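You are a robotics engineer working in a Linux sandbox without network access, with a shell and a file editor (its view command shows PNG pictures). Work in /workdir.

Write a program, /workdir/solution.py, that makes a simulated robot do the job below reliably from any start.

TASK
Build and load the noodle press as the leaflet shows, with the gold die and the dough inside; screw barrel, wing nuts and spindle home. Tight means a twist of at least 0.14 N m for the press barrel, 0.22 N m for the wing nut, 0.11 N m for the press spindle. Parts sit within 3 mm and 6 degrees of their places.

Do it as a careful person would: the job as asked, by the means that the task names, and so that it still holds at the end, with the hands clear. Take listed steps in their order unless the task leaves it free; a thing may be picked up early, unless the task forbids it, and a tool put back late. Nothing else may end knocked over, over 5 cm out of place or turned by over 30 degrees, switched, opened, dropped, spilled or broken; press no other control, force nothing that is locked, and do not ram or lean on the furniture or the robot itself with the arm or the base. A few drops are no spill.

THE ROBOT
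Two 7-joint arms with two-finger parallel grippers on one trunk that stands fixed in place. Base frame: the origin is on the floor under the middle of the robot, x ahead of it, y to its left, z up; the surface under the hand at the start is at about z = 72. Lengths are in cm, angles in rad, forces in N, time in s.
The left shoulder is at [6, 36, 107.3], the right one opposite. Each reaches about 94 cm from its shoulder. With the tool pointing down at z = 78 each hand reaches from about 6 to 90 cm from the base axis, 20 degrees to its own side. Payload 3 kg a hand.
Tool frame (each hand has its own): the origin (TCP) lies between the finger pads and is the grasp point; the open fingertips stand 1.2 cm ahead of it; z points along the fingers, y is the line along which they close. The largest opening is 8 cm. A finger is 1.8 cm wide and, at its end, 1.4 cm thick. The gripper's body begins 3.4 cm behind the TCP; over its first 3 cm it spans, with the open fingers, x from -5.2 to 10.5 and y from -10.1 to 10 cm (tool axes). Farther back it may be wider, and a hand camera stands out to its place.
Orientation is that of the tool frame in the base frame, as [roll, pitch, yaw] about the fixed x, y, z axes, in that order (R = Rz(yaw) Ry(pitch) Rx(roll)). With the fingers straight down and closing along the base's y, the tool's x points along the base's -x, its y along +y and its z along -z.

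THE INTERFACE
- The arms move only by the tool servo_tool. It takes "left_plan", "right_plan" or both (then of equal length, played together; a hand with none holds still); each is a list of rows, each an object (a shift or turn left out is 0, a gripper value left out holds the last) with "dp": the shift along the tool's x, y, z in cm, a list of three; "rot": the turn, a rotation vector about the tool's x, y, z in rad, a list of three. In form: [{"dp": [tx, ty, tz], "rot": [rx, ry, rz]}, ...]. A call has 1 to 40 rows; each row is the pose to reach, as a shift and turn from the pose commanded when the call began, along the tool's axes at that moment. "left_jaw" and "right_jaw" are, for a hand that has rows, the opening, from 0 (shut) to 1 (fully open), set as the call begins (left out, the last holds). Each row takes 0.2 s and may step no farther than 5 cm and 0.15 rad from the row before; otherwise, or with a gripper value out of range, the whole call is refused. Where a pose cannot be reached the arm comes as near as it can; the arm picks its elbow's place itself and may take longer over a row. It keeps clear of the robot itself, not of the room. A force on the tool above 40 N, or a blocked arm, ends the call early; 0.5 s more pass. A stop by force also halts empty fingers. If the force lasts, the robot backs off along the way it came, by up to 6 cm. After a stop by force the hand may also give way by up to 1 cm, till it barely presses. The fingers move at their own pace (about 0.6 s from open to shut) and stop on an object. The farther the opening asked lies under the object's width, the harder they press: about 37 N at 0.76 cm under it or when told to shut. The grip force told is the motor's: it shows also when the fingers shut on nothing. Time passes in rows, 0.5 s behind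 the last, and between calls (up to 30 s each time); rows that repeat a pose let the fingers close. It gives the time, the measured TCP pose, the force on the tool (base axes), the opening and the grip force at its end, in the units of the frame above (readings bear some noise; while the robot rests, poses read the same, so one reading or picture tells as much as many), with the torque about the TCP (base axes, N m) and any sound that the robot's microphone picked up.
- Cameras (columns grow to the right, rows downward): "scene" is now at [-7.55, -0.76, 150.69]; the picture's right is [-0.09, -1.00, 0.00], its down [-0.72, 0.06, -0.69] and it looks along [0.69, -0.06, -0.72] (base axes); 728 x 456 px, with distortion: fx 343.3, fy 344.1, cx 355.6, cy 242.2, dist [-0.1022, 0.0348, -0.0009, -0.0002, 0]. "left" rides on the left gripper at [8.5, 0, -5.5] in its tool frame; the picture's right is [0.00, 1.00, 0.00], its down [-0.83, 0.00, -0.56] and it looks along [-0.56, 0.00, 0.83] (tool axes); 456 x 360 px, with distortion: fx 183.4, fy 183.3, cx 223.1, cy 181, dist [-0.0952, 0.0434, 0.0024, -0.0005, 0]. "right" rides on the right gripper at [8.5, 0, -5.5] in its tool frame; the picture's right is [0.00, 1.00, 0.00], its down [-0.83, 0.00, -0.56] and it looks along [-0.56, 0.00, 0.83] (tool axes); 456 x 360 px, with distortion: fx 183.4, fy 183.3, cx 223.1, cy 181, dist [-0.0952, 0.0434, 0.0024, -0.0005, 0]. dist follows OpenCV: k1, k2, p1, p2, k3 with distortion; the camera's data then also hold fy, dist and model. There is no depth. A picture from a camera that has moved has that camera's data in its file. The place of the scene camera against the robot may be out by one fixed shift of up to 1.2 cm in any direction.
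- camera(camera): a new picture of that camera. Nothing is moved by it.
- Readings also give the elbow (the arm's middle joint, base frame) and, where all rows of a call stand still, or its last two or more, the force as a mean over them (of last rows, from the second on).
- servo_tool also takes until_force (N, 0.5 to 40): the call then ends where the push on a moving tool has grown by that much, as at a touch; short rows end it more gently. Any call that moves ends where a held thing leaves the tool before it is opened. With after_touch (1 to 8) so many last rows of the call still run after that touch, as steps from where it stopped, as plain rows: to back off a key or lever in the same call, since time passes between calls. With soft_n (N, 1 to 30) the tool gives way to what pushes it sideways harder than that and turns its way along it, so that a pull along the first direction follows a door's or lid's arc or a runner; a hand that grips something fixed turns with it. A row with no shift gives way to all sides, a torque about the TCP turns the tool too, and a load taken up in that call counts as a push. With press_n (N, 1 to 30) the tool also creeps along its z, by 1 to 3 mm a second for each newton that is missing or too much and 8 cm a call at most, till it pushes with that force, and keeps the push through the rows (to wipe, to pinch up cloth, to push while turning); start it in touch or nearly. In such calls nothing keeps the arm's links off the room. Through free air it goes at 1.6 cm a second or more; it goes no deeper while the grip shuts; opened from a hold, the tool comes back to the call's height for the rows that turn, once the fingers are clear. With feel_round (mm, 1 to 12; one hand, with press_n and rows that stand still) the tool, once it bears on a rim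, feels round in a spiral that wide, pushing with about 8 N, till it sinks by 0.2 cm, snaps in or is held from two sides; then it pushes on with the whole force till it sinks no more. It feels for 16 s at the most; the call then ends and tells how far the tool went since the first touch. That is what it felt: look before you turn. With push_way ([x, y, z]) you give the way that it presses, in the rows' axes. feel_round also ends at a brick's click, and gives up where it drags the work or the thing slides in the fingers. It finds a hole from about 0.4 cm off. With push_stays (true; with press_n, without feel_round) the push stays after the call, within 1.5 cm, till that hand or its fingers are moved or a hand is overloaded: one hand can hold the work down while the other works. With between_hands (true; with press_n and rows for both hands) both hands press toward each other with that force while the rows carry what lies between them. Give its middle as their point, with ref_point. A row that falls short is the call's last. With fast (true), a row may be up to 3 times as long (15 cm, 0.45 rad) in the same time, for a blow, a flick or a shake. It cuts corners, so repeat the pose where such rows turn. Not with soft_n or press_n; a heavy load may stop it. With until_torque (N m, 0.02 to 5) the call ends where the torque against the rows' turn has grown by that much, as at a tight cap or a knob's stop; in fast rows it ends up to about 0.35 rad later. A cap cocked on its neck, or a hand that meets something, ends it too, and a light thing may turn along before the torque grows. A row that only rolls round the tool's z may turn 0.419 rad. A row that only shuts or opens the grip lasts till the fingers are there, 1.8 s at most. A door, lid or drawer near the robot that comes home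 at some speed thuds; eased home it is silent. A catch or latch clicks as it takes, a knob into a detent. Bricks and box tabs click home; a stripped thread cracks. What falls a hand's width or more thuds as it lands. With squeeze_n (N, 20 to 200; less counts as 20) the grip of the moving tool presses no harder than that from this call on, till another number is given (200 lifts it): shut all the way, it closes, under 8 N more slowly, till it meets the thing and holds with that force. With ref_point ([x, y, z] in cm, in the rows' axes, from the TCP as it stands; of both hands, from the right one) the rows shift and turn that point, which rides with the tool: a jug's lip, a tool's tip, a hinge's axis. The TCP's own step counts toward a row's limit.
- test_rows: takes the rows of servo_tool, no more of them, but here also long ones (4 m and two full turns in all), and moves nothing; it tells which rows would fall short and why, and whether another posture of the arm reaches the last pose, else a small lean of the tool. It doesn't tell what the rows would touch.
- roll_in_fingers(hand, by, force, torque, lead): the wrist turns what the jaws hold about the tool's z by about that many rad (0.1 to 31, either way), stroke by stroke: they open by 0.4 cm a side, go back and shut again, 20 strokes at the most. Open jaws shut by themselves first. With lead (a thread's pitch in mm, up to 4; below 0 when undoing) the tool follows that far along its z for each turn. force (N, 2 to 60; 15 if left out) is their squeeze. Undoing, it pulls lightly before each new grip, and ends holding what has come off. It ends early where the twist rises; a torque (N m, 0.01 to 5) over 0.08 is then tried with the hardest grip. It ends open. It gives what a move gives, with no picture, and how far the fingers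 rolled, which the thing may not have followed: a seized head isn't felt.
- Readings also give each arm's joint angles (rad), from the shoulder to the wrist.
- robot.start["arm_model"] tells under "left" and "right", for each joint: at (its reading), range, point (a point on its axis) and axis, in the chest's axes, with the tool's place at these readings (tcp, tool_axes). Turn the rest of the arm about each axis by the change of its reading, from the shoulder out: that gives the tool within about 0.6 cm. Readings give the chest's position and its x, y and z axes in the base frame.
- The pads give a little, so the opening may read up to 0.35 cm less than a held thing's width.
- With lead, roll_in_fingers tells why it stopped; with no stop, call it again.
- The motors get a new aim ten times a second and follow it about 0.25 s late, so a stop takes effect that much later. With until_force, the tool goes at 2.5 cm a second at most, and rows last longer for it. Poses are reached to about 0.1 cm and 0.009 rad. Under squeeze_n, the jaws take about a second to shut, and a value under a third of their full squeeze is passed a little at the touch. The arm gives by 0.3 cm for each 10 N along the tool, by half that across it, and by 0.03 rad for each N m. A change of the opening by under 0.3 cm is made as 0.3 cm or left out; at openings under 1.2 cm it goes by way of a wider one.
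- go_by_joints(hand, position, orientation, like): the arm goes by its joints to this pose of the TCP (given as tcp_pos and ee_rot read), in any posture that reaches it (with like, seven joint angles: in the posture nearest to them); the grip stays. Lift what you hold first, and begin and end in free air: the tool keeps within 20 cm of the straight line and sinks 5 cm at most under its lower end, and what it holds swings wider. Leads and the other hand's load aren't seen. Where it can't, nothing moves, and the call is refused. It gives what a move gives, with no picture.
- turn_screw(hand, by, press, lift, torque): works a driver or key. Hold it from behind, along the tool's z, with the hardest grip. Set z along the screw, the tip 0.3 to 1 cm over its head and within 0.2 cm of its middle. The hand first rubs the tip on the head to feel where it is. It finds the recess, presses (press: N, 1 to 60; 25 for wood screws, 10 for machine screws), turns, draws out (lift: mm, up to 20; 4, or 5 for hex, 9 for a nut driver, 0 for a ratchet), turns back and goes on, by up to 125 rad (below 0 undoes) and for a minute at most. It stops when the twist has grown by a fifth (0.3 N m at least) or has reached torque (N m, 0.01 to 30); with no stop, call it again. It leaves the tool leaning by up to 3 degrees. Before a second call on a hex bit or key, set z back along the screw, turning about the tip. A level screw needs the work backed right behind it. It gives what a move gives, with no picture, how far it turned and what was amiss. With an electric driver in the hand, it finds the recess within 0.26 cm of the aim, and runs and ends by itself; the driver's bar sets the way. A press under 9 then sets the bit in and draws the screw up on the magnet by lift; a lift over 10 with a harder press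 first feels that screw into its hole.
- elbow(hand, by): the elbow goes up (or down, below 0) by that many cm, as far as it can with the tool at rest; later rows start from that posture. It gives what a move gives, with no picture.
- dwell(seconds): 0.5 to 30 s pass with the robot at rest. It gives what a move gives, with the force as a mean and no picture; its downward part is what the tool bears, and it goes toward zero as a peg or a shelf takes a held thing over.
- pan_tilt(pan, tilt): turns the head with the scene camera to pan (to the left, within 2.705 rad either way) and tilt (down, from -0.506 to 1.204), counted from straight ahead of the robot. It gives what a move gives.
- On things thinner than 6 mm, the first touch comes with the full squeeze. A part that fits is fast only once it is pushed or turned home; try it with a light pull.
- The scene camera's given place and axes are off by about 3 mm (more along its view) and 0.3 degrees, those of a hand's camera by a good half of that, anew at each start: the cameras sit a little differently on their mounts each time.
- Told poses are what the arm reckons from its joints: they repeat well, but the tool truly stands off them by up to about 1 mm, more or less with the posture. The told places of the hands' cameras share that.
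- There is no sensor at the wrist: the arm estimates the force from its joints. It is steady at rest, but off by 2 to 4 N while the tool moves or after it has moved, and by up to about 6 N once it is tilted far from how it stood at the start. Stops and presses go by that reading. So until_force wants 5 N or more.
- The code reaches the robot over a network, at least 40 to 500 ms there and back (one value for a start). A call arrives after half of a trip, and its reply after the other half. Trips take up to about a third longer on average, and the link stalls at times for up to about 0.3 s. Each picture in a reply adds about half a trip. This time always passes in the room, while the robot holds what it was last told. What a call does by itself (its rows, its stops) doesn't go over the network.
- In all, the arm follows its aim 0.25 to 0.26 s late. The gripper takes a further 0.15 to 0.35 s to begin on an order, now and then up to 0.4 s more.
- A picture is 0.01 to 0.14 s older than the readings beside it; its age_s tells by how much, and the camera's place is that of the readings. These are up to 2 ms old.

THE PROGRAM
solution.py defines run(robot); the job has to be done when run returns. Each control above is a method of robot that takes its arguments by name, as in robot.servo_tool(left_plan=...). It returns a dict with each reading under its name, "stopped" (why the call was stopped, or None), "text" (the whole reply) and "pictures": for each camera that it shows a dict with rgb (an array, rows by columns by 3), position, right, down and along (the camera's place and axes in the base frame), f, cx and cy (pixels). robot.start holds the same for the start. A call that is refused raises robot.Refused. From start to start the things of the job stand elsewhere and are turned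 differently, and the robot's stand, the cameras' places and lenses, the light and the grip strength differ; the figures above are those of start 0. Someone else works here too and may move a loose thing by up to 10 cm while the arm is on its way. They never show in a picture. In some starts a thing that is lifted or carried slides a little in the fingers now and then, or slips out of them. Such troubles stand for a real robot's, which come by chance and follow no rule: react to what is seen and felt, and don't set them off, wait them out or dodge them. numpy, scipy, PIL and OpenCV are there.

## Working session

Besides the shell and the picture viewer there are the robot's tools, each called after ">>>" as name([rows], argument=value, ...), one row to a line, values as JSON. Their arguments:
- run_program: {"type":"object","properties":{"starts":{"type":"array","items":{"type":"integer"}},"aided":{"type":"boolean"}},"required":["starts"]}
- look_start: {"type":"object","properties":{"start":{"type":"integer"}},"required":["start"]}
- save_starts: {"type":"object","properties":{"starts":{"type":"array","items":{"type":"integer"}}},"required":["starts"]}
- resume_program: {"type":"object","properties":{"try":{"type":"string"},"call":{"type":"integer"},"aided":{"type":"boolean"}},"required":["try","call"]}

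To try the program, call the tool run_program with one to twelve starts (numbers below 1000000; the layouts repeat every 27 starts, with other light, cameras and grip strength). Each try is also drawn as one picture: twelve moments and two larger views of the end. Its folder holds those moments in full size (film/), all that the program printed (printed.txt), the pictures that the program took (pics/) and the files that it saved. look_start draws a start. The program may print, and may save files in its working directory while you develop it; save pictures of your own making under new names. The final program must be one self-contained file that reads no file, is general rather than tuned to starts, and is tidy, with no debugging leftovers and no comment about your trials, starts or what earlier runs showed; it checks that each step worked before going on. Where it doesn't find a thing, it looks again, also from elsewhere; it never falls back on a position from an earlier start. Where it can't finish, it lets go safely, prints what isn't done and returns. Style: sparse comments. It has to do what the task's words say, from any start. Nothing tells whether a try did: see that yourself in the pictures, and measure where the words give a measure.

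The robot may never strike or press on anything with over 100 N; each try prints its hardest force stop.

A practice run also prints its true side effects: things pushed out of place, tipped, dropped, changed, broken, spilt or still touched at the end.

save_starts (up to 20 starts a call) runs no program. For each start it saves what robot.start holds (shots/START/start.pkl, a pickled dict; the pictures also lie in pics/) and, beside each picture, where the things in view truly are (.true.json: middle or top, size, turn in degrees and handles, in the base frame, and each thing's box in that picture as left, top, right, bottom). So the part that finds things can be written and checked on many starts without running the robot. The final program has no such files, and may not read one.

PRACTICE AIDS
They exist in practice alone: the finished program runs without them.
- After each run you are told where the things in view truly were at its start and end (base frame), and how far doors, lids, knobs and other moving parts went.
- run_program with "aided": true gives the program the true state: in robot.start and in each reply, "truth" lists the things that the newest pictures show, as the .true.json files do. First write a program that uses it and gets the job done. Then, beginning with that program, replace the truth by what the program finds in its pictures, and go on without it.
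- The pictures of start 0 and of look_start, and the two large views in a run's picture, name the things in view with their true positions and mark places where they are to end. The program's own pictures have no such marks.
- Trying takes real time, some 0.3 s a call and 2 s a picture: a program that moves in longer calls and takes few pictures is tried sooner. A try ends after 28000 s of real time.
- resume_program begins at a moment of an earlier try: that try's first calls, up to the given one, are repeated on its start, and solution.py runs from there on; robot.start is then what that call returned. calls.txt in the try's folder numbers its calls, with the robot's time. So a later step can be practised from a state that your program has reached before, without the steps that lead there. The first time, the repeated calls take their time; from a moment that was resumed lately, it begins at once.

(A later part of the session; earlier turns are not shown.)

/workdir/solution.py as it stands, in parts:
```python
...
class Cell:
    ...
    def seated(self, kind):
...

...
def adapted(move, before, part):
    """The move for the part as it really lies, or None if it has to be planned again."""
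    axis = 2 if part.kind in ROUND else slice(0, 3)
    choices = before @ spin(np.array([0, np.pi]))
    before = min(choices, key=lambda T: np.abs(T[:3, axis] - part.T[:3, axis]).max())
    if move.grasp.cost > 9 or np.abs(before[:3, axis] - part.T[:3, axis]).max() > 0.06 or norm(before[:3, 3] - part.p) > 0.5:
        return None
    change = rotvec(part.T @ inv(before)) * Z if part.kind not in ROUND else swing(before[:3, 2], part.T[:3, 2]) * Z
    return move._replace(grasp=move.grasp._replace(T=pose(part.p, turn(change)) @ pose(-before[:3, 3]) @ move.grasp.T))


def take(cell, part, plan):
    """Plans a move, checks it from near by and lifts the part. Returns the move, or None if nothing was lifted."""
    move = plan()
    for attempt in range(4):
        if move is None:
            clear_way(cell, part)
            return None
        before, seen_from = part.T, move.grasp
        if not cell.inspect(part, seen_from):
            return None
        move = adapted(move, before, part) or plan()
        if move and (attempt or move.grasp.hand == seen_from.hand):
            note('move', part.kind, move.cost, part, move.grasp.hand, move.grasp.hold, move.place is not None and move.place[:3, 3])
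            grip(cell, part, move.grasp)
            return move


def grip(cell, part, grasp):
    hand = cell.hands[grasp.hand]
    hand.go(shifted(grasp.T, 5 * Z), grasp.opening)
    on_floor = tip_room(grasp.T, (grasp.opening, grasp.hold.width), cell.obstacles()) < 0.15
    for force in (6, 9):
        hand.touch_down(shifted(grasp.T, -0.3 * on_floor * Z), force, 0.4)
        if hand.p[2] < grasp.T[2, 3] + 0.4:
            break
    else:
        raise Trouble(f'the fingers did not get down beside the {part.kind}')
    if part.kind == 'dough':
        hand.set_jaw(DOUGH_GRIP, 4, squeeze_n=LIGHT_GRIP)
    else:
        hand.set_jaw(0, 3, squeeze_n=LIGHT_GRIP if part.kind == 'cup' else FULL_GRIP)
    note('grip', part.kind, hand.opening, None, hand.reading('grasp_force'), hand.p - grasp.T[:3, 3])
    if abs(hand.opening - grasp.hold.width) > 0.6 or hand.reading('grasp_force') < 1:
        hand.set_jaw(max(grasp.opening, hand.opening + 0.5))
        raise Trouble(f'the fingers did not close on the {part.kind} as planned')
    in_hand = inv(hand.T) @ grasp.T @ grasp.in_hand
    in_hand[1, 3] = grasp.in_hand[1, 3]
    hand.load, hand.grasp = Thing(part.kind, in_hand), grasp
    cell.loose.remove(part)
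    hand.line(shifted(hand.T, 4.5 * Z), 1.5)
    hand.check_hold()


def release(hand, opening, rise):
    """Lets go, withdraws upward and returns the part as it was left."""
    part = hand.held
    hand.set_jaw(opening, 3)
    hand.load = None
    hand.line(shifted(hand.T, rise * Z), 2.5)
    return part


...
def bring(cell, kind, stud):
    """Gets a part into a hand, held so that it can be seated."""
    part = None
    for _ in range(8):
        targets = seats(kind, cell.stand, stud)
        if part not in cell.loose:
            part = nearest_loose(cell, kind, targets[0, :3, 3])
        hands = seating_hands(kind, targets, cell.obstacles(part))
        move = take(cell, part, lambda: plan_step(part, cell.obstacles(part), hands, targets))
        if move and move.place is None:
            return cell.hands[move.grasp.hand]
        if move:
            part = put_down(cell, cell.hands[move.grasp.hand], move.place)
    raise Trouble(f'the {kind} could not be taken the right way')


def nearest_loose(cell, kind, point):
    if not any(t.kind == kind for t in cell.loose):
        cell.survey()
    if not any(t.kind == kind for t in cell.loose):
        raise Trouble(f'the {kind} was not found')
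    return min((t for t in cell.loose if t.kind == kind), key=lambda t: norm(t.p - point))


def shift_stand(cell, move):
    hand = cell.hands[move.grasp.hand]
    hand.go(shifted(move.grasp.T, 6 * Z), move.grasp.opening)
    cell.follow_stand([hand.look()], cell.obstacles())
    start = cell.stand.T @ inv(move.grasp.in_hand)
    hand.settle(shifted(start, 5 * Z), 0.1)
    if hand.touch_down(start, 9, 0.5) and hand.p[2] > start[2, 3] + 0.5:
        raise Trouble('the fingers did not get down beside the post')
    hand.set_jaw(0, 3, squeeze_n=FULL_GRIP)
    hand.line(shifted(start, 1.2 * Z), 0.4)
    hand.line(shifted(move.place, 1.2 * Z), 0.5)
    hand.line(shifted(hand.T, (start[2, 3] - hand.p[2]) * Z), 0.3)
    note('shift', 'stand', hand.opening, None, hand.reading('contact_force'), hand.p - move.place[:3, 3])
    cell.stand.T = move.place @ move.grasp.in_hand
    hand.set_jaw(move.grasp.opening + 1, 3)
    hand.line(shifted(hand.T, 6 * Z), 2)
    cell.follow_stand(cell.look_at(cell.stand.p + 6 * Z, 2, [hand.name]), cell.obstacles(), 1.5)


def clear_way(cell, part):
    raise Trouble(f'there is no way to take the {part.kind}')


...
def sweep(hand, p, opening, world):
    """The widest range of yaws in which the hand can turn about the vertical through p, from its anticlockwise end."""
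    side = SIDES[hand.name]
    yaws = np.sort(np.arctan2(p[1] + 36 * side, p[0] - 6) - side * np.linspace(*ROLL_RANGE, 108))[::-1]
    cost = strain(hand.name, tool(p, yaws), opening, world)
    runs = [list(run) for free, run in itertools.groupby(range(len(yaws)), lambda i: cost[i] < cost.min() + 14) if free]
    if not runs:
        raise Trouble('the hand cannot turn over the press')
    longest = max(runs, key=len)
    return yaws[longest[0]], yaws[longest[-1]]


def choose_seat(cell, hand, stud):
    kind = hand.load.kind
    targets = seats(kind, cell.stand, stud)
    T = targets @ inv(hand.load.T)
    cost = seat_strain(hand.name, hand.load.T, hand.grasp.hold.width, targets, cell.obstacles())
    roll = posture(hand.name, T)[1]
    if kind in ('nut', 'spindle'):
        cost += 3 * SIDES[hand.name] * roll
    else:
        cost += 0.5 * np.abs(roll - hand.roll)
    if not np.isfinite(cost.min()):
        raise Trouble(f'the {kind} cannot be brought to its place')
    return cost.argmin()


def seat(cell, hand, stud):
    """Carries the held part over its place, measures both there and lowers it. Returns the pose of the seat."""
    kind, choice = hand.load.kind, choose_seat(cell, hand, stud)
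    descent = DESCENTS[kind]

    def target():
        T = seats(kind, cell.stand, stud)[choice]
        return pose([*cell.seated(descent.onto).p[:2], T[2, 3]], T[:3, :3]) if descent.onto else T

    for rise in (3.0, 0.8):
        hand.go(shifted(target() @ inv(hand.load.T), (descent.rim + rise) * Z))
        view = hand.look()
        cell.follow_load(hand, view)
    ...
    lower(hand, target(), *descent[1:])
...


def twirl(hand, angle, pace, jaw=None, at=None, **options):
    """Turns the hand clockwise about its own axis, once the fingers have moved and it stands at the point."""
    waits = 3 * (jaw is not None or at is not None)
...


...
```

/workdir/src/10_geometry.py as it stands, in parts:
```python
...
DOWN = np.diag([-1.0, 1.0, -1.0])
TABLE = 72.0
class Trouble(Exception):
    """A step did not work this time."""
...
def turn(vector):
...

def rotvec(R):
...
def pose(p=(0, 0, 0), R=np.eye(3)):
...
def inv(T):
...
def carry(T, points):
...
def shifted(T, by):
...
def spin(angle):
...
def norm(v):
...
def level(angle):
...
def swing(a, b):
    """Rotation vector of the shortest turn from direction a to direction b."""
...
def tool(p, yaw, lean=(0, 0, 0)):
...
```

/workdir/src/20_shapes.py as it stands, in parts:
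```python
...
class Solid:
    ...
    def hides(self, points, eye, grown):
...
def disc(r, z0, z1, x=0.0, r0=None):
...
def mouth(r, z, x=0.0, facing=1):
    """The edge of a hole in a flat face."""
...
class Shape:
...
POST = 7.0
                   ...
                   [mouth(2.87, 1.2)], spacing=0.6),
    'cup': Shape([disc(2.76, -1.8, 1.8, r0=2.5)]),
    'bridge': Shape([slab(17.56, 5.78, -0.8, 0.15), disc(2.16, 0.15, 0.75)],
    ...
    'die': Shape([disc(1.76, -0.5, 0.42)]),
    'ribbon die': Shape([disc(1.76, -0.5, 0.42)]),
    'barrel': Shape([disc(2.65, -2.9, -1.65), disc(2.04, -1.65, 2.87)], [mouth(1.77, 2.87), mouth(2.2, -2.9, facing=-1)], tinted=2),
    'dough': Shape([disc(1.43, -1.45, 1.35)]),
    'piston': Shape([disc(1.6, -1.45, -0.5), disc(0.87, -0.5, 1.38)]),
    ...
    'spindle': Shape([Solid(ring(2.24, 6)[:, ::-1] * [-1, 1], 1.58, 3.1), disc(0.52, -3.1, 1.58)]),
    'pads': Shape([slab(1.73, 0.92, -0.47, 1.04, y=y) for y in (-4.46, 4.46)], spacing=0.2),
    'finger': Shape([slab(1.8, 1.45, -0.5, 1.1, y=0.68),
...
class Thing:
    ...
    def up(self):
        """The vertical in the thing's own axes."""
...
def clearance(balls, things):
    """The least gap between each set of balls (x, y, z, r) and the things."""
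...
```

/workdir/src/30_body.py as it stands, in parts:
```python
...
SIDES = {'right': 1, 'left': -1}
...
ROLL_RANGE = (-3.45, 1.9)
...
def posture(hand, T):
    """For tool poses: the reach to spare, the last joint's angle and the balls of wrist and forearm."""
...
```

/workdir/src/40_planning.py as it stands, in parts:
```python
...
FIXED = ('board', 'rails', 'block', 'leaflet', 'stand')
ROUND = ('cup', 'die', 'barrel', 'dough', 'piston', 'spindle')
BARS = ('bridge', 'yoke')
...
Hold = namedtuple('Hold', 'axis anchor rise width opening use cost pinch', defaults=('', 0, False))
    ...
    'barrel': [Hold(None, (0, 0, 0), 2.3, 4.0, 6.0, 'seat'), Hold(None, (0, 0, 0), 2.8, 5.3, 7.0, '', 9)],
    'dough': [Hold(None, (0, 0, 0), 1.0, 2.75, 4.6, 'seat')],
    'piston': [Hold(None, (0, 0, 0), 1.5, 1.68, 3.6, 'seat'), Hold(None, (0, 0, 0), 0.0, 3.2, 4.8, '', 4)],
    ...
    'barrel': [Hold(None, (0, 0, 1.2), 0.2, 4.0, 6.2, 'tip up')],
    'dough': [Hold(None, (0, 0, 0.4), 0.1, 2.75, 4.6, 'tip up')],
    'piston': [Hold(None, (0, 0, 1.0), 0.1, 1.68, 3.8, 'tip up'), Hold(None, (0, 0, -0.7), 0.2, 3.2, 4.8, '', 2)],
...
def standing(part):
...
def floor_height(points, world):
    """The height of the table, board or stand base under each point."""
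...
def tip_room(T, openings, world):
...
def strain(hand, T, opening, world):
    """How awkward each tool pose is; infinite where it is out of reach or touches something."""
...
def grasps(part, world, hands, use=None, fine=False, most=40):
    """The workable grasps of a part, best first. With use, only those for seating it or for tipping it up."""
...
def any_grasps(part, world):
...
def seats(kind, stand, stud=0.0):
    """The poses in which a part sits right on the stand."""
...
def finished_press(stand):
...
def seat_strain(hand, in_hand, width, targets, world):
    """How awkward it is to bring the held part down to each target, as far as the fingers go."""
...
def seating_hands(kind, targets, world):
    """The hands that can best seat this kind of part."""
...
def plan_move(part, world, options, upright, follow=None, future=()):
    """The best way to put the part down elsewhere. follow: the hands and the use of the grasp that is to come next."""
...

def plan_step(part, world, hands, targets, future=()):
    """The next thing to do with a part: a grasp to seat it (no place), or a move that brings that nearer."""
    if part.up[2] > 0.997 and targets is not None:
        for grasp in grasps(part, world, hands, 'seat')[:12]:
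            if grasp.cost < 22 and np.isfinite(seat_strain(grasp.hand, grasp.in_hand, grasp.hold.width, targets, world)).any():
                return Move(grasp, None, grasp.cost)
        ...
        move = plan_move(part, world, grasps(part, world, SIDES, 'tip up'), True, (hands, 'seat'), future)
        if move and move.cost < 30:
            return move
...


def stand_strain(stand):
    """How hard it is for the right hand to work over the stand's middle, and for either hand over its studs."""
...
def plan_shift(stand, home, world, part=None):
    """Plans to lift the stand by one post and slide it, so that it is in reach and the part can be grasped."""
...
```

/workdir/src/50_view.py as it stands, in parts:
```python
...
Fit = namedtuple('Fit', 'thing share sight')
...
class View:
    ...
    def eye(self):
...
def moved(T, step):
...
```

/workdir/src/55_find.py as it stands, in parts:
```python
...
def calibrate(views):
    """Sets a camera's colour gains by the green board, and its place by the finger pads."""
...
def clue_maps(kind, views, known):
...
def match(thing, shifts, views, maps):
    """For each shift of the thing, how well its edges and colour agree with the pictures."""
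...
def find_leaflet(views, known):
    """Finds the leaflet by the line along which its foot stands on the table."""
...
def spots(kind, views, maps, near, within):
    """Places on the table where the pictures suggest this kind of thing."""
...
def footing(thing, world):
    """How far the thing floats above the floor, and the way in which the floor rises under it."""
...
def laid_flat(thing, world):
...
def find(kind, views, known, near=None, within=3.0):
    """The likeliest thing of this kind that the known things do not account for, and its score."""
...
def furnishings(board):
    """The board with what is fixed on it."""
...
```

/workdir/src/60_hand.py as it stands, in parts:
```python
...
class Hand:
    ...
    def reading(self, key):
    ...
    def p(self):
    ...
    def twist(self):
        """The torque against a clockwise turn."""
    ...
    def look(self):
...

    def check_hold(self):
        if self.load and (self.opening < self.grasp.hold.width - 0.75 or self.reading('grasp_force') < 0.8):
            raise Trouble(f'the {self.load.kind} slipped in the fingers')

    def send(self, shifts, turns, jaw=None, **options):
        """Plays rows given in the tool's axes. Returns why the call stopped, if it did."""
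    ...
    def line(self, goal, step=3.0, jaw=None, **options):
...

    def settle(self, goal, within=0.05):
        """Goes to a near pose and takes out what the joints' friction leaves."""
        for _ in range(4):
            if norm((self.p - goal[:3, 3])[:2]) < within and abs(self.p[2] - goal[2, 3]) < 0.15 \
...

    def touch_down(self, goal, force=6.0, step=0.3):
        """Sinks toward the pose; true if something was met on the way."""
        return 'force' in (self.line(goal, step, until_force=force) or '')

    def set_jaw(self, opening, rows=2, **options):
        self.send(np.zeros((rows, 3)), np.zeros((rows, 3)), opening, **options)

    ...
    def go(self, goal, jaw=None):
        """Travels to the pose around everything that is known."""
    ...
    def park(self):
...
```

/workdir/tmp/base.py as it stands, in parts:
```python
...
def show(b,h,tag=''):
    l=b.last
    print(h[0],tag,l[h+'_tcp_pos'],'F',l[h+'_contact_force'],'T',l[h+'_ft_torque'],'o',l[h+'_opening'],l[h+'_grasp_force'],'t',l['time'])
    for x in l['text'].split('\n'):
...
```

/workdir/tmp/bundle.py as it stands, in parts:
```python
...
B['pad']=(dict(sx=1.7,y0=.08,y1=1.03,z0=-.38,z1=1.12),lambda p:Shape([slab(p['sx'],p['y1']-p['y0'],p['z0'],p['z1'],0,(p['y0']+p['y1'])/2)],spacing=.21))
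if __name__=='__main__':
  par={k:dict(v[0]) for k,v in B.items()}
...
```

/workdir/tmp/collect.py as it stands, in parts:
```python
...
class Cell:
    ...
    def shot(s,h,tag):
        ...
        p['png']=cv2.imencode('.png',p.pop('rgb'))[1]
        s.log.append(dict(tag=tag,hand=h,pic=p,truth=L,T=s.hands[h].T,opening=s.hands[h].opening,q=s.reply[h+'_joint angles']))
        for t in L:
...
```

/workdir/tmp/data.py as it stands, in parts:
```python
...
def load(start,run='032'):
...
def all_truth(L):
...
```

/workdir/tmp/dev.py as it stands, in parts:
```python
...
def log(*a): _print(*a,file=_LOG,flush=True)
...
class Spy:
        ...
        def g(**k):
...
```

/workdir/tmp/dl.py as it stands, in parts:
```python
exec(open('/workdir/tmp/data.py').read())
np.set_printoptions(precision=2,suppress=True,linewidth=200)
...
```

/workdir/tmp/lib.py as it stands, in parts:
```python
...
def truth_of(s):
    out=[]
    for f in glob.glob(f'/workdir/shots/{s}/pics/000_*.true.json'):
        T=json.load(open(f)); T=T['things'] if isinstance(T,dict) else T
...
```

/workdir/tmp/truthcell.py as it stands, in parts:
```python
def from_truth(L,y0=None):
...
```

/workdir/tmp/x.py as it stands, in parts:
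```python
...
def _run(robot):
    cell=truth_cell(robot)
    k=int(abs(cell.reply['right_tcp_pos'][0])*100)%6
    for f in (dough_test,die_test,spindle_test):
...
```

```bash
cd /workdir && for r in 015 016; do echo "== $r"; grep -v "^    q\|^wall\|^\[\|fine\|jaw" runs/${r}_start43/printed.txt | cut -c1-150 | tail -22; done; sed -n '/^def run/,$p' runs/016_start43/solution.py | head -30; for r in 027 028; do echo "== $r"; grep -v "^    q\|^wall\|^\[\|fine" runs/${r}_start43/printed.txt | cut -c1-150 | tail -18; done; sed -n '/^def run/,$p' runs/028_start43/solution.py | head -40; sed -n '/^def run/,$p' runs/021_start43/solution.py | head -40;
```

```text
== 015
r turn yaw 1.259 [77.47, -8.03, 85.87] F [-4.2, -3.2, 3.4] T [0.32, 0.15, -0.05] o 4.04 25.0 t 181.4
r turn yaw 0.641 [77.52, -8.0, 85.85] F [-6.0, -0.5, 6.9] T [0.06, -0.04, -0.17] o 4.04 25.6 t 183.6
  truth s1 press bridge [77.6, -8.0, 80.0] -90.0 1
  truth s1 press barrel [77.6, -8.0, 83.5] -30.0 1
r turn yaw 1.877 [77.53, -7.96, 85.81] F [-1.3, -1.3, 5.0] T [-0.04, 0.03, -0.11] o 4.04 25.1 t 195.8
r turn yaw 1.261 [77.49, -7.96, 85.79] F [-2.6, -3.5, 5.5] T [0.14, 0.49, -0.2] o 4.04 24.5 t 197.8
r turn yaw 0.639 [77.49, -7.94, 85.77] F [-5.8, -3.0, 4.3] T [0.31, 0.14, -0.21] o 4.04 24.6 t 200.6
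  truth s2 press bridge [77.6, -8.0, 80.0] -90.0 0
  truth s2 press barrel [77.6, -8.0, 83.5] -137.0 0
r turn yaw 1.880 [77.47, -8.08, 85.75] F [-4.3, -3.4, 5.5] T [0.05, 0.48, -0.1] o 3.98 25.5 t 211.9
r turn yaw 1.260 [77.42, -8.09, 85.73] F [-6.2, -4.4, 6.3] T [0.1, 0.34, -0.19] o 3.98 24.9 t 213.9
r turn yaw 0.641 [77.4, -8.01, 85.73] F [-4.5, -2.3, 4.7] T [0.23, 0.34, -0.22] o 3.98 24.6 t 216.3
  truth s3 press bridge [77.6, -8.0, 80.0] -90.0 0
  truth s3 press barrel [77.6, -8.0, 83.4] 114.0 0
r turn yaw 0.622 [77.4, -8.01, 85.73] F [-5.0, -1.9, 4.9] T [0.21, 0.35, -0.14] o 3.98 25.1 t 217.3
r turn yaw 0.604 [77.4, -8.0, 85.73] F [-5.5, -4.1, 4.5] T [0.33, 0.15, -0.18] o 3.98 24.5 t 218.1
r turn yaw 0.580 [77.4, -8.0, 85.73] F [-4.8, -3.4, 4.1] T [0.41, 0.31, -0.06] o 3.98 24.6 t 218.9
r turn yaw 0.562 [77.4, -8.0, 85.73] F [-5.2, -3.1, 4.7] T [0.53, 0.31, 0.04] o 3.98 24.7 t 219.7
r turn yaw 0.539 [77.4, -7.99, 85.72] F [-4.4, -2.8, 2.2] T [0.57, 0.44, -0.01] o 3.98 25.3 t 220.5
r turn yaw 0.523 [77.41, -7.99, 85.72] F [-5.7, -2.0, 4.1] T [0.49, 0.16, 0.01] o 3.98 24.7 t 221.3
  truth s9 press bridge [77.6, -8.0, 80.0] -90.0 0
  truth s9 press barrel [77.6, -8.0, 83.4] 107.0 0
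== 016
  truth s2 press barrel [77.7, -8.0, 83.3] 146.0 0
r turn yaw 0.638 [77.44, -7.96, 85.56] F [-4.7, -1.9, -1.2] T [0.36, 0.02, -0.1] o 4.08 24.9 t 280.1
  truth s3 press bridge [77.7, -8.0, 80.0] -90.0 1
  truth s3 press barrel [77.6, -8.0, 83.3] 38.0 1
r turn yaw 0.639 [77.53, -7.99, 85.5] F [-1.6, -2.3, -1.3] T [0.43, 0.26, -0.04] o 3.96 25.1 t 295.2
  truth s4 press bridge [77.7, -8.0, 80.0] -90.0 0
  truth s4 press barrel [77.7, -8.0, 83.2] -69.0 0
r turn yaw 0.645 [77.51, -7.97, 85.49] F [-3.7, -1.8, -0.5] T [0.32, 0.13, 0.05] o 4.08 24.5 t 309.7
  truth s5 press bridge [77.7, -8.0, 80.0] -90.0 0
  truth s5 press barrel [77.7, -8.0, 83.2] -176.0 0
r turn yaw 2.365 [77.57, -7.94, 85.53] F [-0.4, -0.1, 0.0] T [-0.09, -0.19, -0.38] o 3.98 25.3 t 319.7
   > stopped in row 3 (right hand): the torque grew by the amount asked; the commanded pose is now the measured one
  truth s6 press bridge [77.6, -8.0, 80.0] -89.0 0
  truth s6 press barrel [77.6, -8.0, 83.1] -177.0 0
r turn yaw 2.351 [77.54, -7.88, 85.52] F [0.4, -1.8, -0.4] T [0.11, 0.02, -0.17] o 3.98 24.7 t 320.6
r turn yaw 2.343 [77.56, -7.89, 85.52] F [0.4, -3.3, -0.9] T [0.29, 0.06, 0.49] o 3.98 25.4 t 321.5
r turn yaw 2.327 [77.55, -7.87, 85.52] F [0.2, -2.7, -1.1] T [0.31, 0.1, 0.42] o 4.0 24.5 t 322.3
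r turn yaw 2.306 [77.55, -7.86, 85.52] F [-1.1, -0.3, -0.3] T [0.17, -0.16, 0.6] o 4.02 25.9 t 323.1
r turn yaw 2.280 [77.52, -7.83, 85.52] F [-1.4, -1.1, -2.4] T [0.2, -0.11, 0.41] o 4.04 25.0 t 323.9
r turn yaw 2.257 [77.54, -7.86, 85.52] F [1.0, -0.8, -1.6] T [0.07, 0.06, 0.22] o 4.04 25.2 t 324.7
  truth s9 press bridge [77.6, -7.9, 80.0] -91.0 0
  truth s9 press barrel [77.6, -7.9, 83.1] -178.0 0
def run(robot):
    b=Rb(robot); h='right'; L='left'
    for k in range(8):
        jaw(b,h,5.0); z=b.pose(h)[0][2]
        b.go(h,[77.6,-8,z],down(2.5),quiet=True); b.fine(h,[77.6,-8,z]); jaw(b,h,0)
        turn(b,h,1.86,dz=0.06,until_torque=0.4)
        truth(b,h,'s%d'%k,['barrel','bridge'])
        if b.last['stopped']: break
    for j in range(6):
        turn(b,h,0.02)
    truth(b,h,'s9',['barrel','bridge'])
== 027
r turn yaw 2.666 [77.58, -14.89, 91.12] F [-0.5, -0.3, 0.1] T [0.05, 0.2, -0.03] o 1.52 25.6 t 636.0
r turn yaw 2.620 [77.58, -14.9, 91.12] F [-0.7, 0.4, -2.3] T [-0.24, -0.09, -0.09] o 1.52 24.7 t 636.8
  truth a1 wing [77.6, -15.0, 90.9] 176.0 0 [89.8, 91.9]
r turn yaw 2.582 [77.58, -14.9, 91.12] F [0.1, -2.7, -1.1] T [0.35, -0.12, -0.04] o 1.52 25.2 t 637.8
r turn yaw 2.542 [77.58, -14.9, 91.11] F [-0.6, -1.3, -1.5] T [0.08, -0.18, -0.04] o 1.52 25.0 t 638.6
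r turn yaw 2.502 [77.58, -14.9, 91.11] F [-0.1, -0.9, -0.8] T [0.04, 0.13, -0.18] o 1.52 25.1 t 639.4
  truth a1 wing [77.6, -15.0, 90.9] 169.0 0 [89.8, 91.9]
r turn yaw 2.465 [77.58, -14.9, 91.11] F [-1.0, -0.7, -0.4] T [0.11, 0.03, 0.02] o 1.52 25.2 t 640.4
r turn yaw 2.425 [77.58, -14.9, 91.11] F [-2.0, -0.1, -0.8] T [0.08, -0.2, 0.11] o 1.52 26.0 t 641.2
r turn yaw 2.385 [77.57, -14.9, 91.11] F [-0.5, -1.6, -0.5] T [0.24, -0.12, -0.21] o 1.52 24.8 t 642.0
  truth a1 wing [77.6, -15.0, 90.9] 162.0 0 [89.8, 91.9]
r turn yaw 2.344 [77.57, -14.9, 91.11] F [-0.8, -1.6, -2.1] T [0.09, -0.13, -0.06] o 1.52 24.7 t 643.0
r turn yaw 2.299 [77.57, -14.9, 91.11] F [-0.2, -0.8, -0.3] T [-0.04, 0.03, -0.15] o 1.52 25.7 t 643.8
r turn yaw 2.266 [77.57, -14.9, 91.11] F [0.3, -1.4, -0.7] T [0.01, 0.06, -0.15] o 1.52 24.8 t 644.6
  truth a1 wing [77.6, -15.0, 90.9] 155.0 0 [89.8, 91.9]
r jaw [77.57, -14.9, 91.11] F [0.7, -0.2, -0.6] T [0.02, 0.2, -0.07] o 5.02 0.1 t 646.6
r go e=[-0.18 -0.03  0.04] [-0.     0.001 -0.005] [86.87, -45.36, 83.94] F [-0.5, -0.9, 0.5] T [0.02, -0.16, -0.17] o 6.52 0.1 t 655.7
  truth s0 press spindle [88.8, -43.4, 73.9] 33.0 90
== 028
r jaw [89.22, -45.59, 76.08] F [-0.8, -1.1, 5.3] T [-0.21, -0.13, -0.22] o 3.54 16.9 t 699.3
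  truth s1 spindle [88.1, -43.7, 73.9] 33.0 90 [72.0, 75.9]
r go e=[ 0.18  0.   -0.28] [0.001 0.003 0.003] [87.26, -45.37, 81.97] F [0.9, -1.2, -1.3] T [0.06, 0.14, -0.03] o 0.58 0.1 t 700.8
   > stopped in row 2 (right hand): the held thing left the tool; the commanded pose is now the measured one
r go e=[-0.02 -0.11  0.04] [-0.003 -0.005 -0.002] [63.98, -36.11, 82.04] F [0.9, -2.0, -2.3] T [0.02, 0.01, -0.09] o 0.0 6.0 t 702.8
r go e=[-0.03 -0.04  0.02] [-0.003 -0.001 -0.003] [63.97, -36.04, 74.42] F [0.9, -1.7, -2.1] T [0.13, 0.17, -0.2] o 0.0 6.3 t 706.0
r jaw [63.96, -36.05, 74.42] F [0.9, -1.7, -2.1] T [0.14, 0.17, -0.17] o 6.48 0.0 t 708.0
  truth s2 spindle [87.7, -43.9, 73.9] 32.0 90 [72.0, 75.9]
r go e=[-8.43  3.33  1.3 ] [-0.434 -0.126 -0.16 ] [80.54, -42.61, 81.4] F [-0.5, -1.1, 0.1] T [0.14, -0.19, -0.15] o 6.48 0.0 t 712.0
   > right hand out of reach, approached as far as the arm can: row 8 (row 8: the arm is stretched; short by 1.7 cm and 0.087 rad)
r go e=[-8.17  3.17  7.03] [ 0.002  0.001 -0.003] [80.8, -42.77, 81.13] F [-2.3, -1.3, 0.9] T [0.18, -0.25, -0.27] o 6.48 0.1 t 713.0
   > right hand out of reach, approached as far as the arm can: row 2 (row 2: the arm is stretched; short by 0.6 cm and 0.0 rad)
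r jaw [80.81, -42.75, 81.13] F [-2.2, -1.4, 1.0] T [0.18, -0.29, -0.27] o 0.0 20.0 t 716.2
  truth s3 spindle [87.7, -43.9, 73.9] 32.0 90 [72.0, 75.9]
  truth s4 spindle [87.7, -43.9, 73.9] 32.0 90 [72.0, 75.9]
r go e=[-0.06 -0.04  0.01] [0.005 0.003 0.002] [69.94, -36.04, 90.01] F [1.2, -1.7, -0.9] T [-0.18, -0.04, -0.15] o 0.0 19.8 t 720.3
r go e=[-0.07 -0.07  0.01] [0.    0.004 0.005] [77.93, -34.07, 88.01] F [-0.8, -1.9, 0.9] T [-0.04, 0.03, -0.21] o 0.0 19.0 t 723.8
  truth s5 spindle [87.7, -43.9, 73.9] 32.0 90 [72.0, 75.9]
def run(robot):
    b=Rb(robot); h='right'; S=np.array([77.6,-15,92])
    b.go(h,[77.55,-14.89,93.2],quiet=True)
    rel(b,h,[0,0,-1.2],step=0.15,until_force=6)
    turn(b,h,4.6,step=0.4,dz=0.1,press_n=4)
    c=[77.6,-15.0]
    jaw(b,h,5.0,n=2,squeeze_n=20); b.go(h,[77.6,-15,91.65],down(3.3-4.6),quiet=True)
    spin(b,h,c,-(np.pi+1.57),0,None,0)
    for k in range(14):
        spin(b,h,c,np.pi+(0.55 if k==0 else 0),0.06,1.9,3,until_torque=0.8); show(b,h,'fwd %d %.2f'%(k,yawof(b,h)-np.pi))
        if b.last['stopped'] or b.last[h+'_opening']>2.2: break
        spin(b,h,c,-np.pi,0,4.7,3)
    one(b,h,'a0','wing',S)
    jaw(b,h,0)
    for j in range(8):
        turn(b,h,0.05)
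        if j%4==3: one(b,h,'a1','wing',S)
    jaw(b,h,5); up(b,h,102)
    ez=np.array([0,0,1.]); c=np.array([88.8,-43.4,73.95]); y=np.radians(33); u=np.array([np.sin(y),-np.cos(y),0]); w=np.array([np.cos(y),np.sin(y),0])
    b.go(h,[75,-40,100],down(0),jaw=6.5,quiet=True)
    g=c+2.35*u+[0,0,0.3]; R=rv(-w*0.5)@down(y-np.pi/2)
    b.go(h,g+[-1,0,6],R); truth(b,h,'s0',['spindle']); J(b,h)
    b.go(h,g,step=0.5,until_force=7); jaw(b,h,0); one(b,h,'s1','spindle',c)
    b.go(h,g+[-3,0,8]); 
    D=rv(ez*(0-y)); b.go(h,[64,-36,82],D@R); b.go(h,[64,-36,76],quiet=True); rel(b,h,[0,0,-1.6],step=0.2,until_force=6); jaw(b,h,6.5); up(b,h,84)
    t=one(b,h,'s2','spindle',c); c=np.array(t['centre']); y=np.radians(t['yaw']); u=np.array([np.sin(y),-np.cos(y),0]); w=np.array([np.cos(y),np.sin(y),0])
    R=rv(w*np.radians(47))@down(y-np.pi/2); g=c+2.4*u+[0,0,0.2]
    b.go(h,g+[0,0,6],R); b.go(h,g,step=0.5,until_force=7); jaw(b,h,0); one(b,h,'s3','spindle',c); up(b,h,88); t=one(b,h,'s4','spindle',c)
    Q=rv(-w*np.pi/2); R2=Q@R; 
    b.go(h,[70,-36,90],R2); R3=rv(ez*np.pi/2)@R2
    b.go(h,[78,-34,88],R3); J(b,h); t=one(b,h,'s5','spindle',c)
def run(robot):
    b=Rb(robot); h='right'; L='left'; ez=np.array([0,0,1.])
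    k=0
    for tl,off in [(0,0),(45,0),(45,0.3),(45,-0.3),(45,0.6),(45,-0.6),(-25,0),(-25,0.4),(-25,-0.4)]:
        k+=1
        t=nut(b,h,'s%d'%k); c=np.array(t['centre']); y=np.radians(t['yaw'])
        if abs(t['tilt']-90)>5: print('not lying',t); break
        w=np.array([np.cos(y),np.sin(y),0]); u=np.array([np.sin(y),-np.cos(y),0])
        R0=down(y-np.pi/2 if tl>=0 else y+np.pi/2); a=np.radians(abs(tl))
        R=rv(w*a)@R0
        low=(0.9*np.cos(a)-1.25*np.sin(a)) if tl else 0
        g=c+(0.55-low+off)*u; g[2]=72.6+1.25*np.cos(a)+0.9*np.sin(a)
        b.go(h,g+[0,0,10],R0,jaw=5.0,quiet=True)
        b.go(h,g+[0,0,6],R,quiet=True)
        b.fine(h,g+[0,0,1.8])
        b.go(h,g-[0,0,0.4],step=0.15,until_force=6); print('  touch',np.round(b.pose(h)[0]-g,2)); jaw(b,h,0,squeeze_n=20)
        up(b,h,80); t2=nut(b,h,'h%d'%k); p,Q=b.pose(h)
        print('RESULT',tl,off,'open',b.last[h+'_opening'],'yaw',t['yaw'],t2['yaw'],'tilt',t2['tilt'],'ftz',t2['foot_top_z'],'rel',np.round((np.array(t2['centre'])-p)@np.array([w,u,ez]).T,2))
        if b.last[h+'_opening']>1:
            Rn=rv(ez*(0-y))@R
            b.go(h,[62,-31,80],Rn,quiet=True); b.go(h,[62,-31,g[2]+0.1],quiet=True)
        jaw(b,h,5.0); up(b,h,84); b.go(h,[62,-31,86],down(0),quiet=True)
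```

```bash
cd /workdir && python3 - <<'E'
import re
def sub(path,a,b):
    s=open(path).read(); assert s.count(a)==1,(path,a,s.count(a)); open(path,'w').write(s.replace(a,b))
sub('src/20_shapes.py',"'cup': Shape([disc(2.76, -1.8, 1.8, r0=2.5)]),","'cup': Shape([disc(2.86, -1.85, 1.75, r0=2.5)], [mouth(2.58, 1.75)]),")
sub('src/20_shapes.py',"disc(1.43, -1.45, 1.35)","disc(1.43, -1.55, 1.4)")
sub('src/40_planning.py',"'dough': [Hold(None, (0, 0, 0), 1.0, 2.75, 4.6, 'seat')]","'dough': [Hold(None, (0, 0, 0), 0.8, 2.78, 4.6, 'seat')]")
sub('src/40_planning.py',"Hold(None, (0, 0, 0.4), 0.1, 2.75, 4.6, 'tip up')","Hold(None, (0, 0, 0.4), 0.1, 2.78, 4.6, 'tip up')")
sub('src/40_planning.py','''def plan_step(part, world, hands, targets, future=()):
    """The next thing to do with a part: a grasp to seat it (no place), or a move that brings that nearer."""
    if part.up[2] > 0.997 and targets is not None:
        for grasp in grasps(part, world, hands, 'seat')[:12]:
            if grasp.cost < 22 and np''','''def plan_step(part, world, hands, targets, future=(), leeway=0):
    """The next thing to do with a part: a grasp to seat it (no place), or a move that brings that nearer."""
    if part.up[2] > 0.997 - 0.0003 * leeway and targets is not None:
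        for grasp in grasps(part, world, hands, 'seat')[:12]:
            if grasp.cost < 22 + leeway and np''')
sub('src/40_planning.py',"if move and move.cost < 30:","if move and move.cost < 30 + leeway:")

sub('src/60_hand.py','''    def check_hold(self):
        if self.load and (self.opening < self.grasp.hold.width - 0.75 or self.reading('grasp_force') < 0.8):
            raise Trouble(f'the {self.load.kind} slipped in the fingers')
''','''    def feels_load(self):
        return self.opening > self.grasp.hold.width - 0.75 and (self.load.kind == 'dough' or self.reading('grasp_force') > 1)

    def check_hold(self):
        if self.load and not self.feels_load():
            raise Trouble(f'the {self.load.kind} slipped in the fingers')
''')
sub('src/60_hand.py','''        return 'force' in (self.line(goal, step, until_force=force) or '')
''','''        drag = np.clip(-self.reading('contact_force')[2], 0, 6)
        return 'force' in (self.line(goal, step, until_force=float(force + drag)) or '')

    def feel_round(self, width):
        """Feels for a hole under the load; true if the load sank or is held from two sides."""
        still = np.zeros((3, 3))
        return 'sank' in (self.send(still, still, press_n=6, feel_round=width, push_way=list(map(float, -self.T[2, :3]))) or '')

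    def rise(self, height, jaw=None):
        self.line(shifted(self.T, height * Z), 2.5, jaw)
''')
sub('src/60_hand.py','''    def set_jaw(self, opening, rows=2, **options):
        self.send(np.zeros((rows, 3)), np.zeros((rows, 3)), opening, **options)''','''    def set_jaw(self, opening, **options):
        self.send(np.zeros((2, 3)), np.zeros((2, 3)), opening, **options)''')
sub('src/60_hand.py','''    def settle(self, goal, within=0.05):
        """Goes to a near pose and takes out what the joints' friction leaves."""
        for _ in range(4):''','''    def settle(self, goal, within=0.06):
        """Goes to a near pose and takes out what the joints' friction leaves."""
        for _ in range(3):''')
E
cat > src/70_cell.py <<'E'
# ---------------------------------------------------------------- keeping track of the work place

KIT = ('bridge', 'yoke', 'cup', 'piston', 'die', 'spindle', 'ribbon die', 'barrel', 'dough', 'nut', 'nut')
LEAST_SCORE = {**dict.fromkeys(('board', 'stand', *KIT), 0.5), 'die': 0.45, 'dough': 0.3, 'spindle': 0.3, 'ribbon die': 0.55}
CAMERA, CAMERA_SLOPE = np.array([8.5, 0, -5.5]), 0.594
LOOKOUTS = {'left': [(59, 20, 0.33), (69, 22, 0.42), (67, 7, 0.42), (59, 2, 0.33)],
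            'right': [(59, -19, 0.33), (68, -17, 0.42), (69, -40, 0.42), (59, -42, 0.33)]}


def aimed(eye, yaw, slope):
    """The tool pose that puts the camera at eye, looking along yaw at this slope from the vertical."""
    R = turn(np.multiply.outer(yaw, Z)) @ turn(np.multiply.outer(CAMERA_SLOPE - slope, Y)) @ DOWN
    return pose(eye - R @ CAMERA, R)


def best_fit(thing, steps, views, world, slack, basis=np.eye(3)):
    """The best of the fits that start from where the thing is expected, and from these steps away."""
    starts = [Thing(thing.kind, moved(thing.T, np.kron(np.eye(2), basis) @ step)) for step in np.vstack([np.zeros(6), *steps])]
    fits = [fit(start, views, world, slack, basis=basis) for start in starts]
    return max(fits, key=lambda f: f.share + 0.03 * (f is fits[0]))


def rating(thing, views, known):
    return match(thing, np.zeros((1, 3)), views, clue_maps(thing.kind, views, known))[0]


class Cell:
    def __init__(self, robot):
        self.robot, self.reply = robot, robot.start
        self.hands = {name: Hand(self, name) for name in SIDES}
        self.fixed, self.built, self.loose, self.mirages = [], [], [], []
        self.stand = self.home = None

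    def obstacles(self, *without):
        return [t for t in (*self.fixed, self.stand, *self.built, *self.loose) if t and t not in without]

    def make_way(self, hand):
        for other in self.hands.values():
            if other is not hand and not other.parked:
                other.park()

    def known(self, kind):
        return next(t for t in self.obstacles() if t.kind == kind)

    def missing(self):
        kinds = list(KIT)
        for thing in self.built + self.loose:
            kinds.remove(thing.kind)
        return kinds

    def overview(self):
        views = []
        for hand in sorted(self.hands.values(), key=lambda h: (h.parked, h.name)):
            taken = []
            for x, y, slope in LOOKOUTS[hand.name]:
                hand.go(aimed(np.array([x, y, 105]), 0, slope), 8)
                taken.append(hand.look())
            if not hand.lens.calibrated:
                calibrate(taken)
            views += taken
        return views

    def survey(self):
        """Looks over the whole table and brings the list of things up to date."""
        views = self.overview()
        if not self.stand:
            self.find_furnishings(views)
        for part in list(self.loose):
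            thing, score = self.locate(part, views, 2.5)
            note('again', part.kind, score, thing)
            if score < LEAST_SCORE[part.kind]:
                self.loose.remove(part)
            elif norm(thing.p - part.p) > 0.5:
                part.T = thing.T
        for kind in self.missing():
            thing, score = find(kind, views, self.obstacles() + [t for t in self.mirages if t.kind == kind])
            note('survey', kind, score, thing)
            if score >= LEAST_SCORE[kind]:
                self.loose.append(thing)
        for kind in self.missing():
            self.search_closely(kind, views)

    def find_furnishings(self, views):
        board, score = find('board', views, [])
        if score < LEAST_SCORE['board']:
            raise Trouble('the board was not found')
        fixed = furnishings(board)
        stand, score = find('stand', views, fixed)
        if score < LEAST_SCORE['stand']:
            raise Trouble('the stand was not found')
        self.fixed, self.stand, self.home = fixed + find_leaflet(views, [*fixed, stand]), stand, stand.p.copy()

    def search_closely(self, kind, views):
        for spot in spots(kind, views, clue_maps(kind, views, self.obstacles()), None, 0):
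            if self.search_near(kind, spot, 3):
                return

    def search_near(self, kind, spot, within):
        spot = np.r_[spot[:2], floor_height(spot[None], self.obstacles())[0] + 1.5]
        views = self.look_at(spot, 2)
        thing, score = find(kind, views, self.obstacles(), spot, within) if views else (None, 0)
        note('closely', kind, score, thing)
        if score >= LEAST_SCORE[kind]:
            self.loose.append(thing)
        return score >= LEAST_SCORE[kind]

    def look_for(self, hand, part):
        """Finds a part that has got away: straight under where it was, near by, or anywhere."""
        views, known = [hand.look()], self.obstacles()
        drops = np.arange(0, footing(part, known)[0] + 0.5, 0.25)
        scores = match(part, -np.outer(drops, Z), views, clue_maps(part.kind, views, [])) if len(drops) else np.zeros(0)
        candidates = [find(part.kind, views, known, part.p, 4)]
        for drop in drops[np.argsort(-scores)[:2]]:
            thing = fit(Thing(part.kind, shifted(part.T, -drop * Z)), views, known, [0.3, 0.3, 0.3, 0.05, 0.05, 0.1]).thing
            if clearance(np.r_[thing.p, 1.0][None], [t for t in known if t.kind != 'board']) < 2 + 3 * (part.kind in BARS):
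                candidates.append((thing, rating(thing, views, []) - 0.1))
        thing, score = max(candidates, key=lambda c: c[1])
        note('lost', part.kind, score, thing, [c[1] for c in candidates])
        if score >= LEAST_SCORE[part.kind]:
            self.loose.append(thing)
        elif not self.search_near(part.kind, part.p, 12):
            self.survey()

    def look_at(self, point, count=1, hands=SIDES):
        """Views of a point from near by, each from another side."""
        yaw, slope, far = (a.ravel() for a in np.meshgrid(np.arange(24) * np.pi / 12, (0.2, 0.4, 0.6, 0.8), (15, 19, 24)))
        eyes = point - far[:, None] * (np.sin(slope)[:, None] * level(yaw) - np.cos(slope)[:, None] * Z)
        T, cost, views = aimed(eyes, yaw, slope), 0.6 * far + 5 * np.abs(slope - 0.5), []
        for thing in self.obstacles():
            local = carry(inv(thing.T), np.vstack([point, eyes]))
            cost += 10 * np.any([solid.hides(local[1:], local[0], 0.8) for solid in thing.shape.solids], 0)
        for _ in range(count):
            costs = {hand: cost + 3 * strain(hand.name, T, 8.0, self.obstacles()) + 4 * hand.parked
                     + np.abs(posture(hand.name, T)[1] - hand.roll) for hand in map(self.hands.get, hands)}
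            hand = min(costs, key=lambda h: costs[h].min())
            best = costs[hand].argmin()
            if np.isfinite(costs[hand][best]):
                hand.go(T[best], 8)
                views.append(hand.look())
                cost += 2 * (7 - norm(eyes - eyes[best])).clip(0)
        return views

    def locate(self, part, views, within):
        known = self.obstacles(part)
        if part.p[2] < 78 and not (part.kind == 'spindle' and part.up[2] > 0.9):
            return find(part.kind, views, known, part.p, within + 3 * (part.kind in BARS))
        thing = best_fit(part, np.outer([-0.35, 0.35], np.eye(6)[5]), views, known, [0.3, 0.3, 0.3, 0.03, 0.03, 0.2]).thing
        return thing, rating(thing, views, [])

    def inspect(self, part, grasp):
        """Looks at the part from above the grasp and corrects its pose. False if it is not where it was."""
        hand, least, views = self.hands[grasp.hand], LEAST_SCORE[part.kind], []
        for rise, opening in ((11, 8), (5, grasp.opening)):
            hand.go(shifted(grasp.T, rise * Z), opening)
            views.append(hand.look())
            thing, score = self.locate(part, views[-1:], 2.5)
            note('look', part.kind, score, thing)
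            if score < least:
                thing, score = self.locate(part, views[-1:], 12)
                note('wide', part.kind, score, thing)
            if score >= least and norm(thing.p - part.p) > 1.5:
                part.T = thing.T
                return False
        thing, score = self.locate(part, views, 2.5)
        note('both', part.kind, score, thing)
        if score < least:
            self.loose.remove(part)
            self.mirages.append(part)
            if not self.search_near(part.kind, part.p, 12):
                self.survey()
            return False
        part.T = thing.T
        return True

    def follow_stand(self, views, world, slack=0.25):
        """Corrects the pose of the stand, and with it that of the parts on it."""
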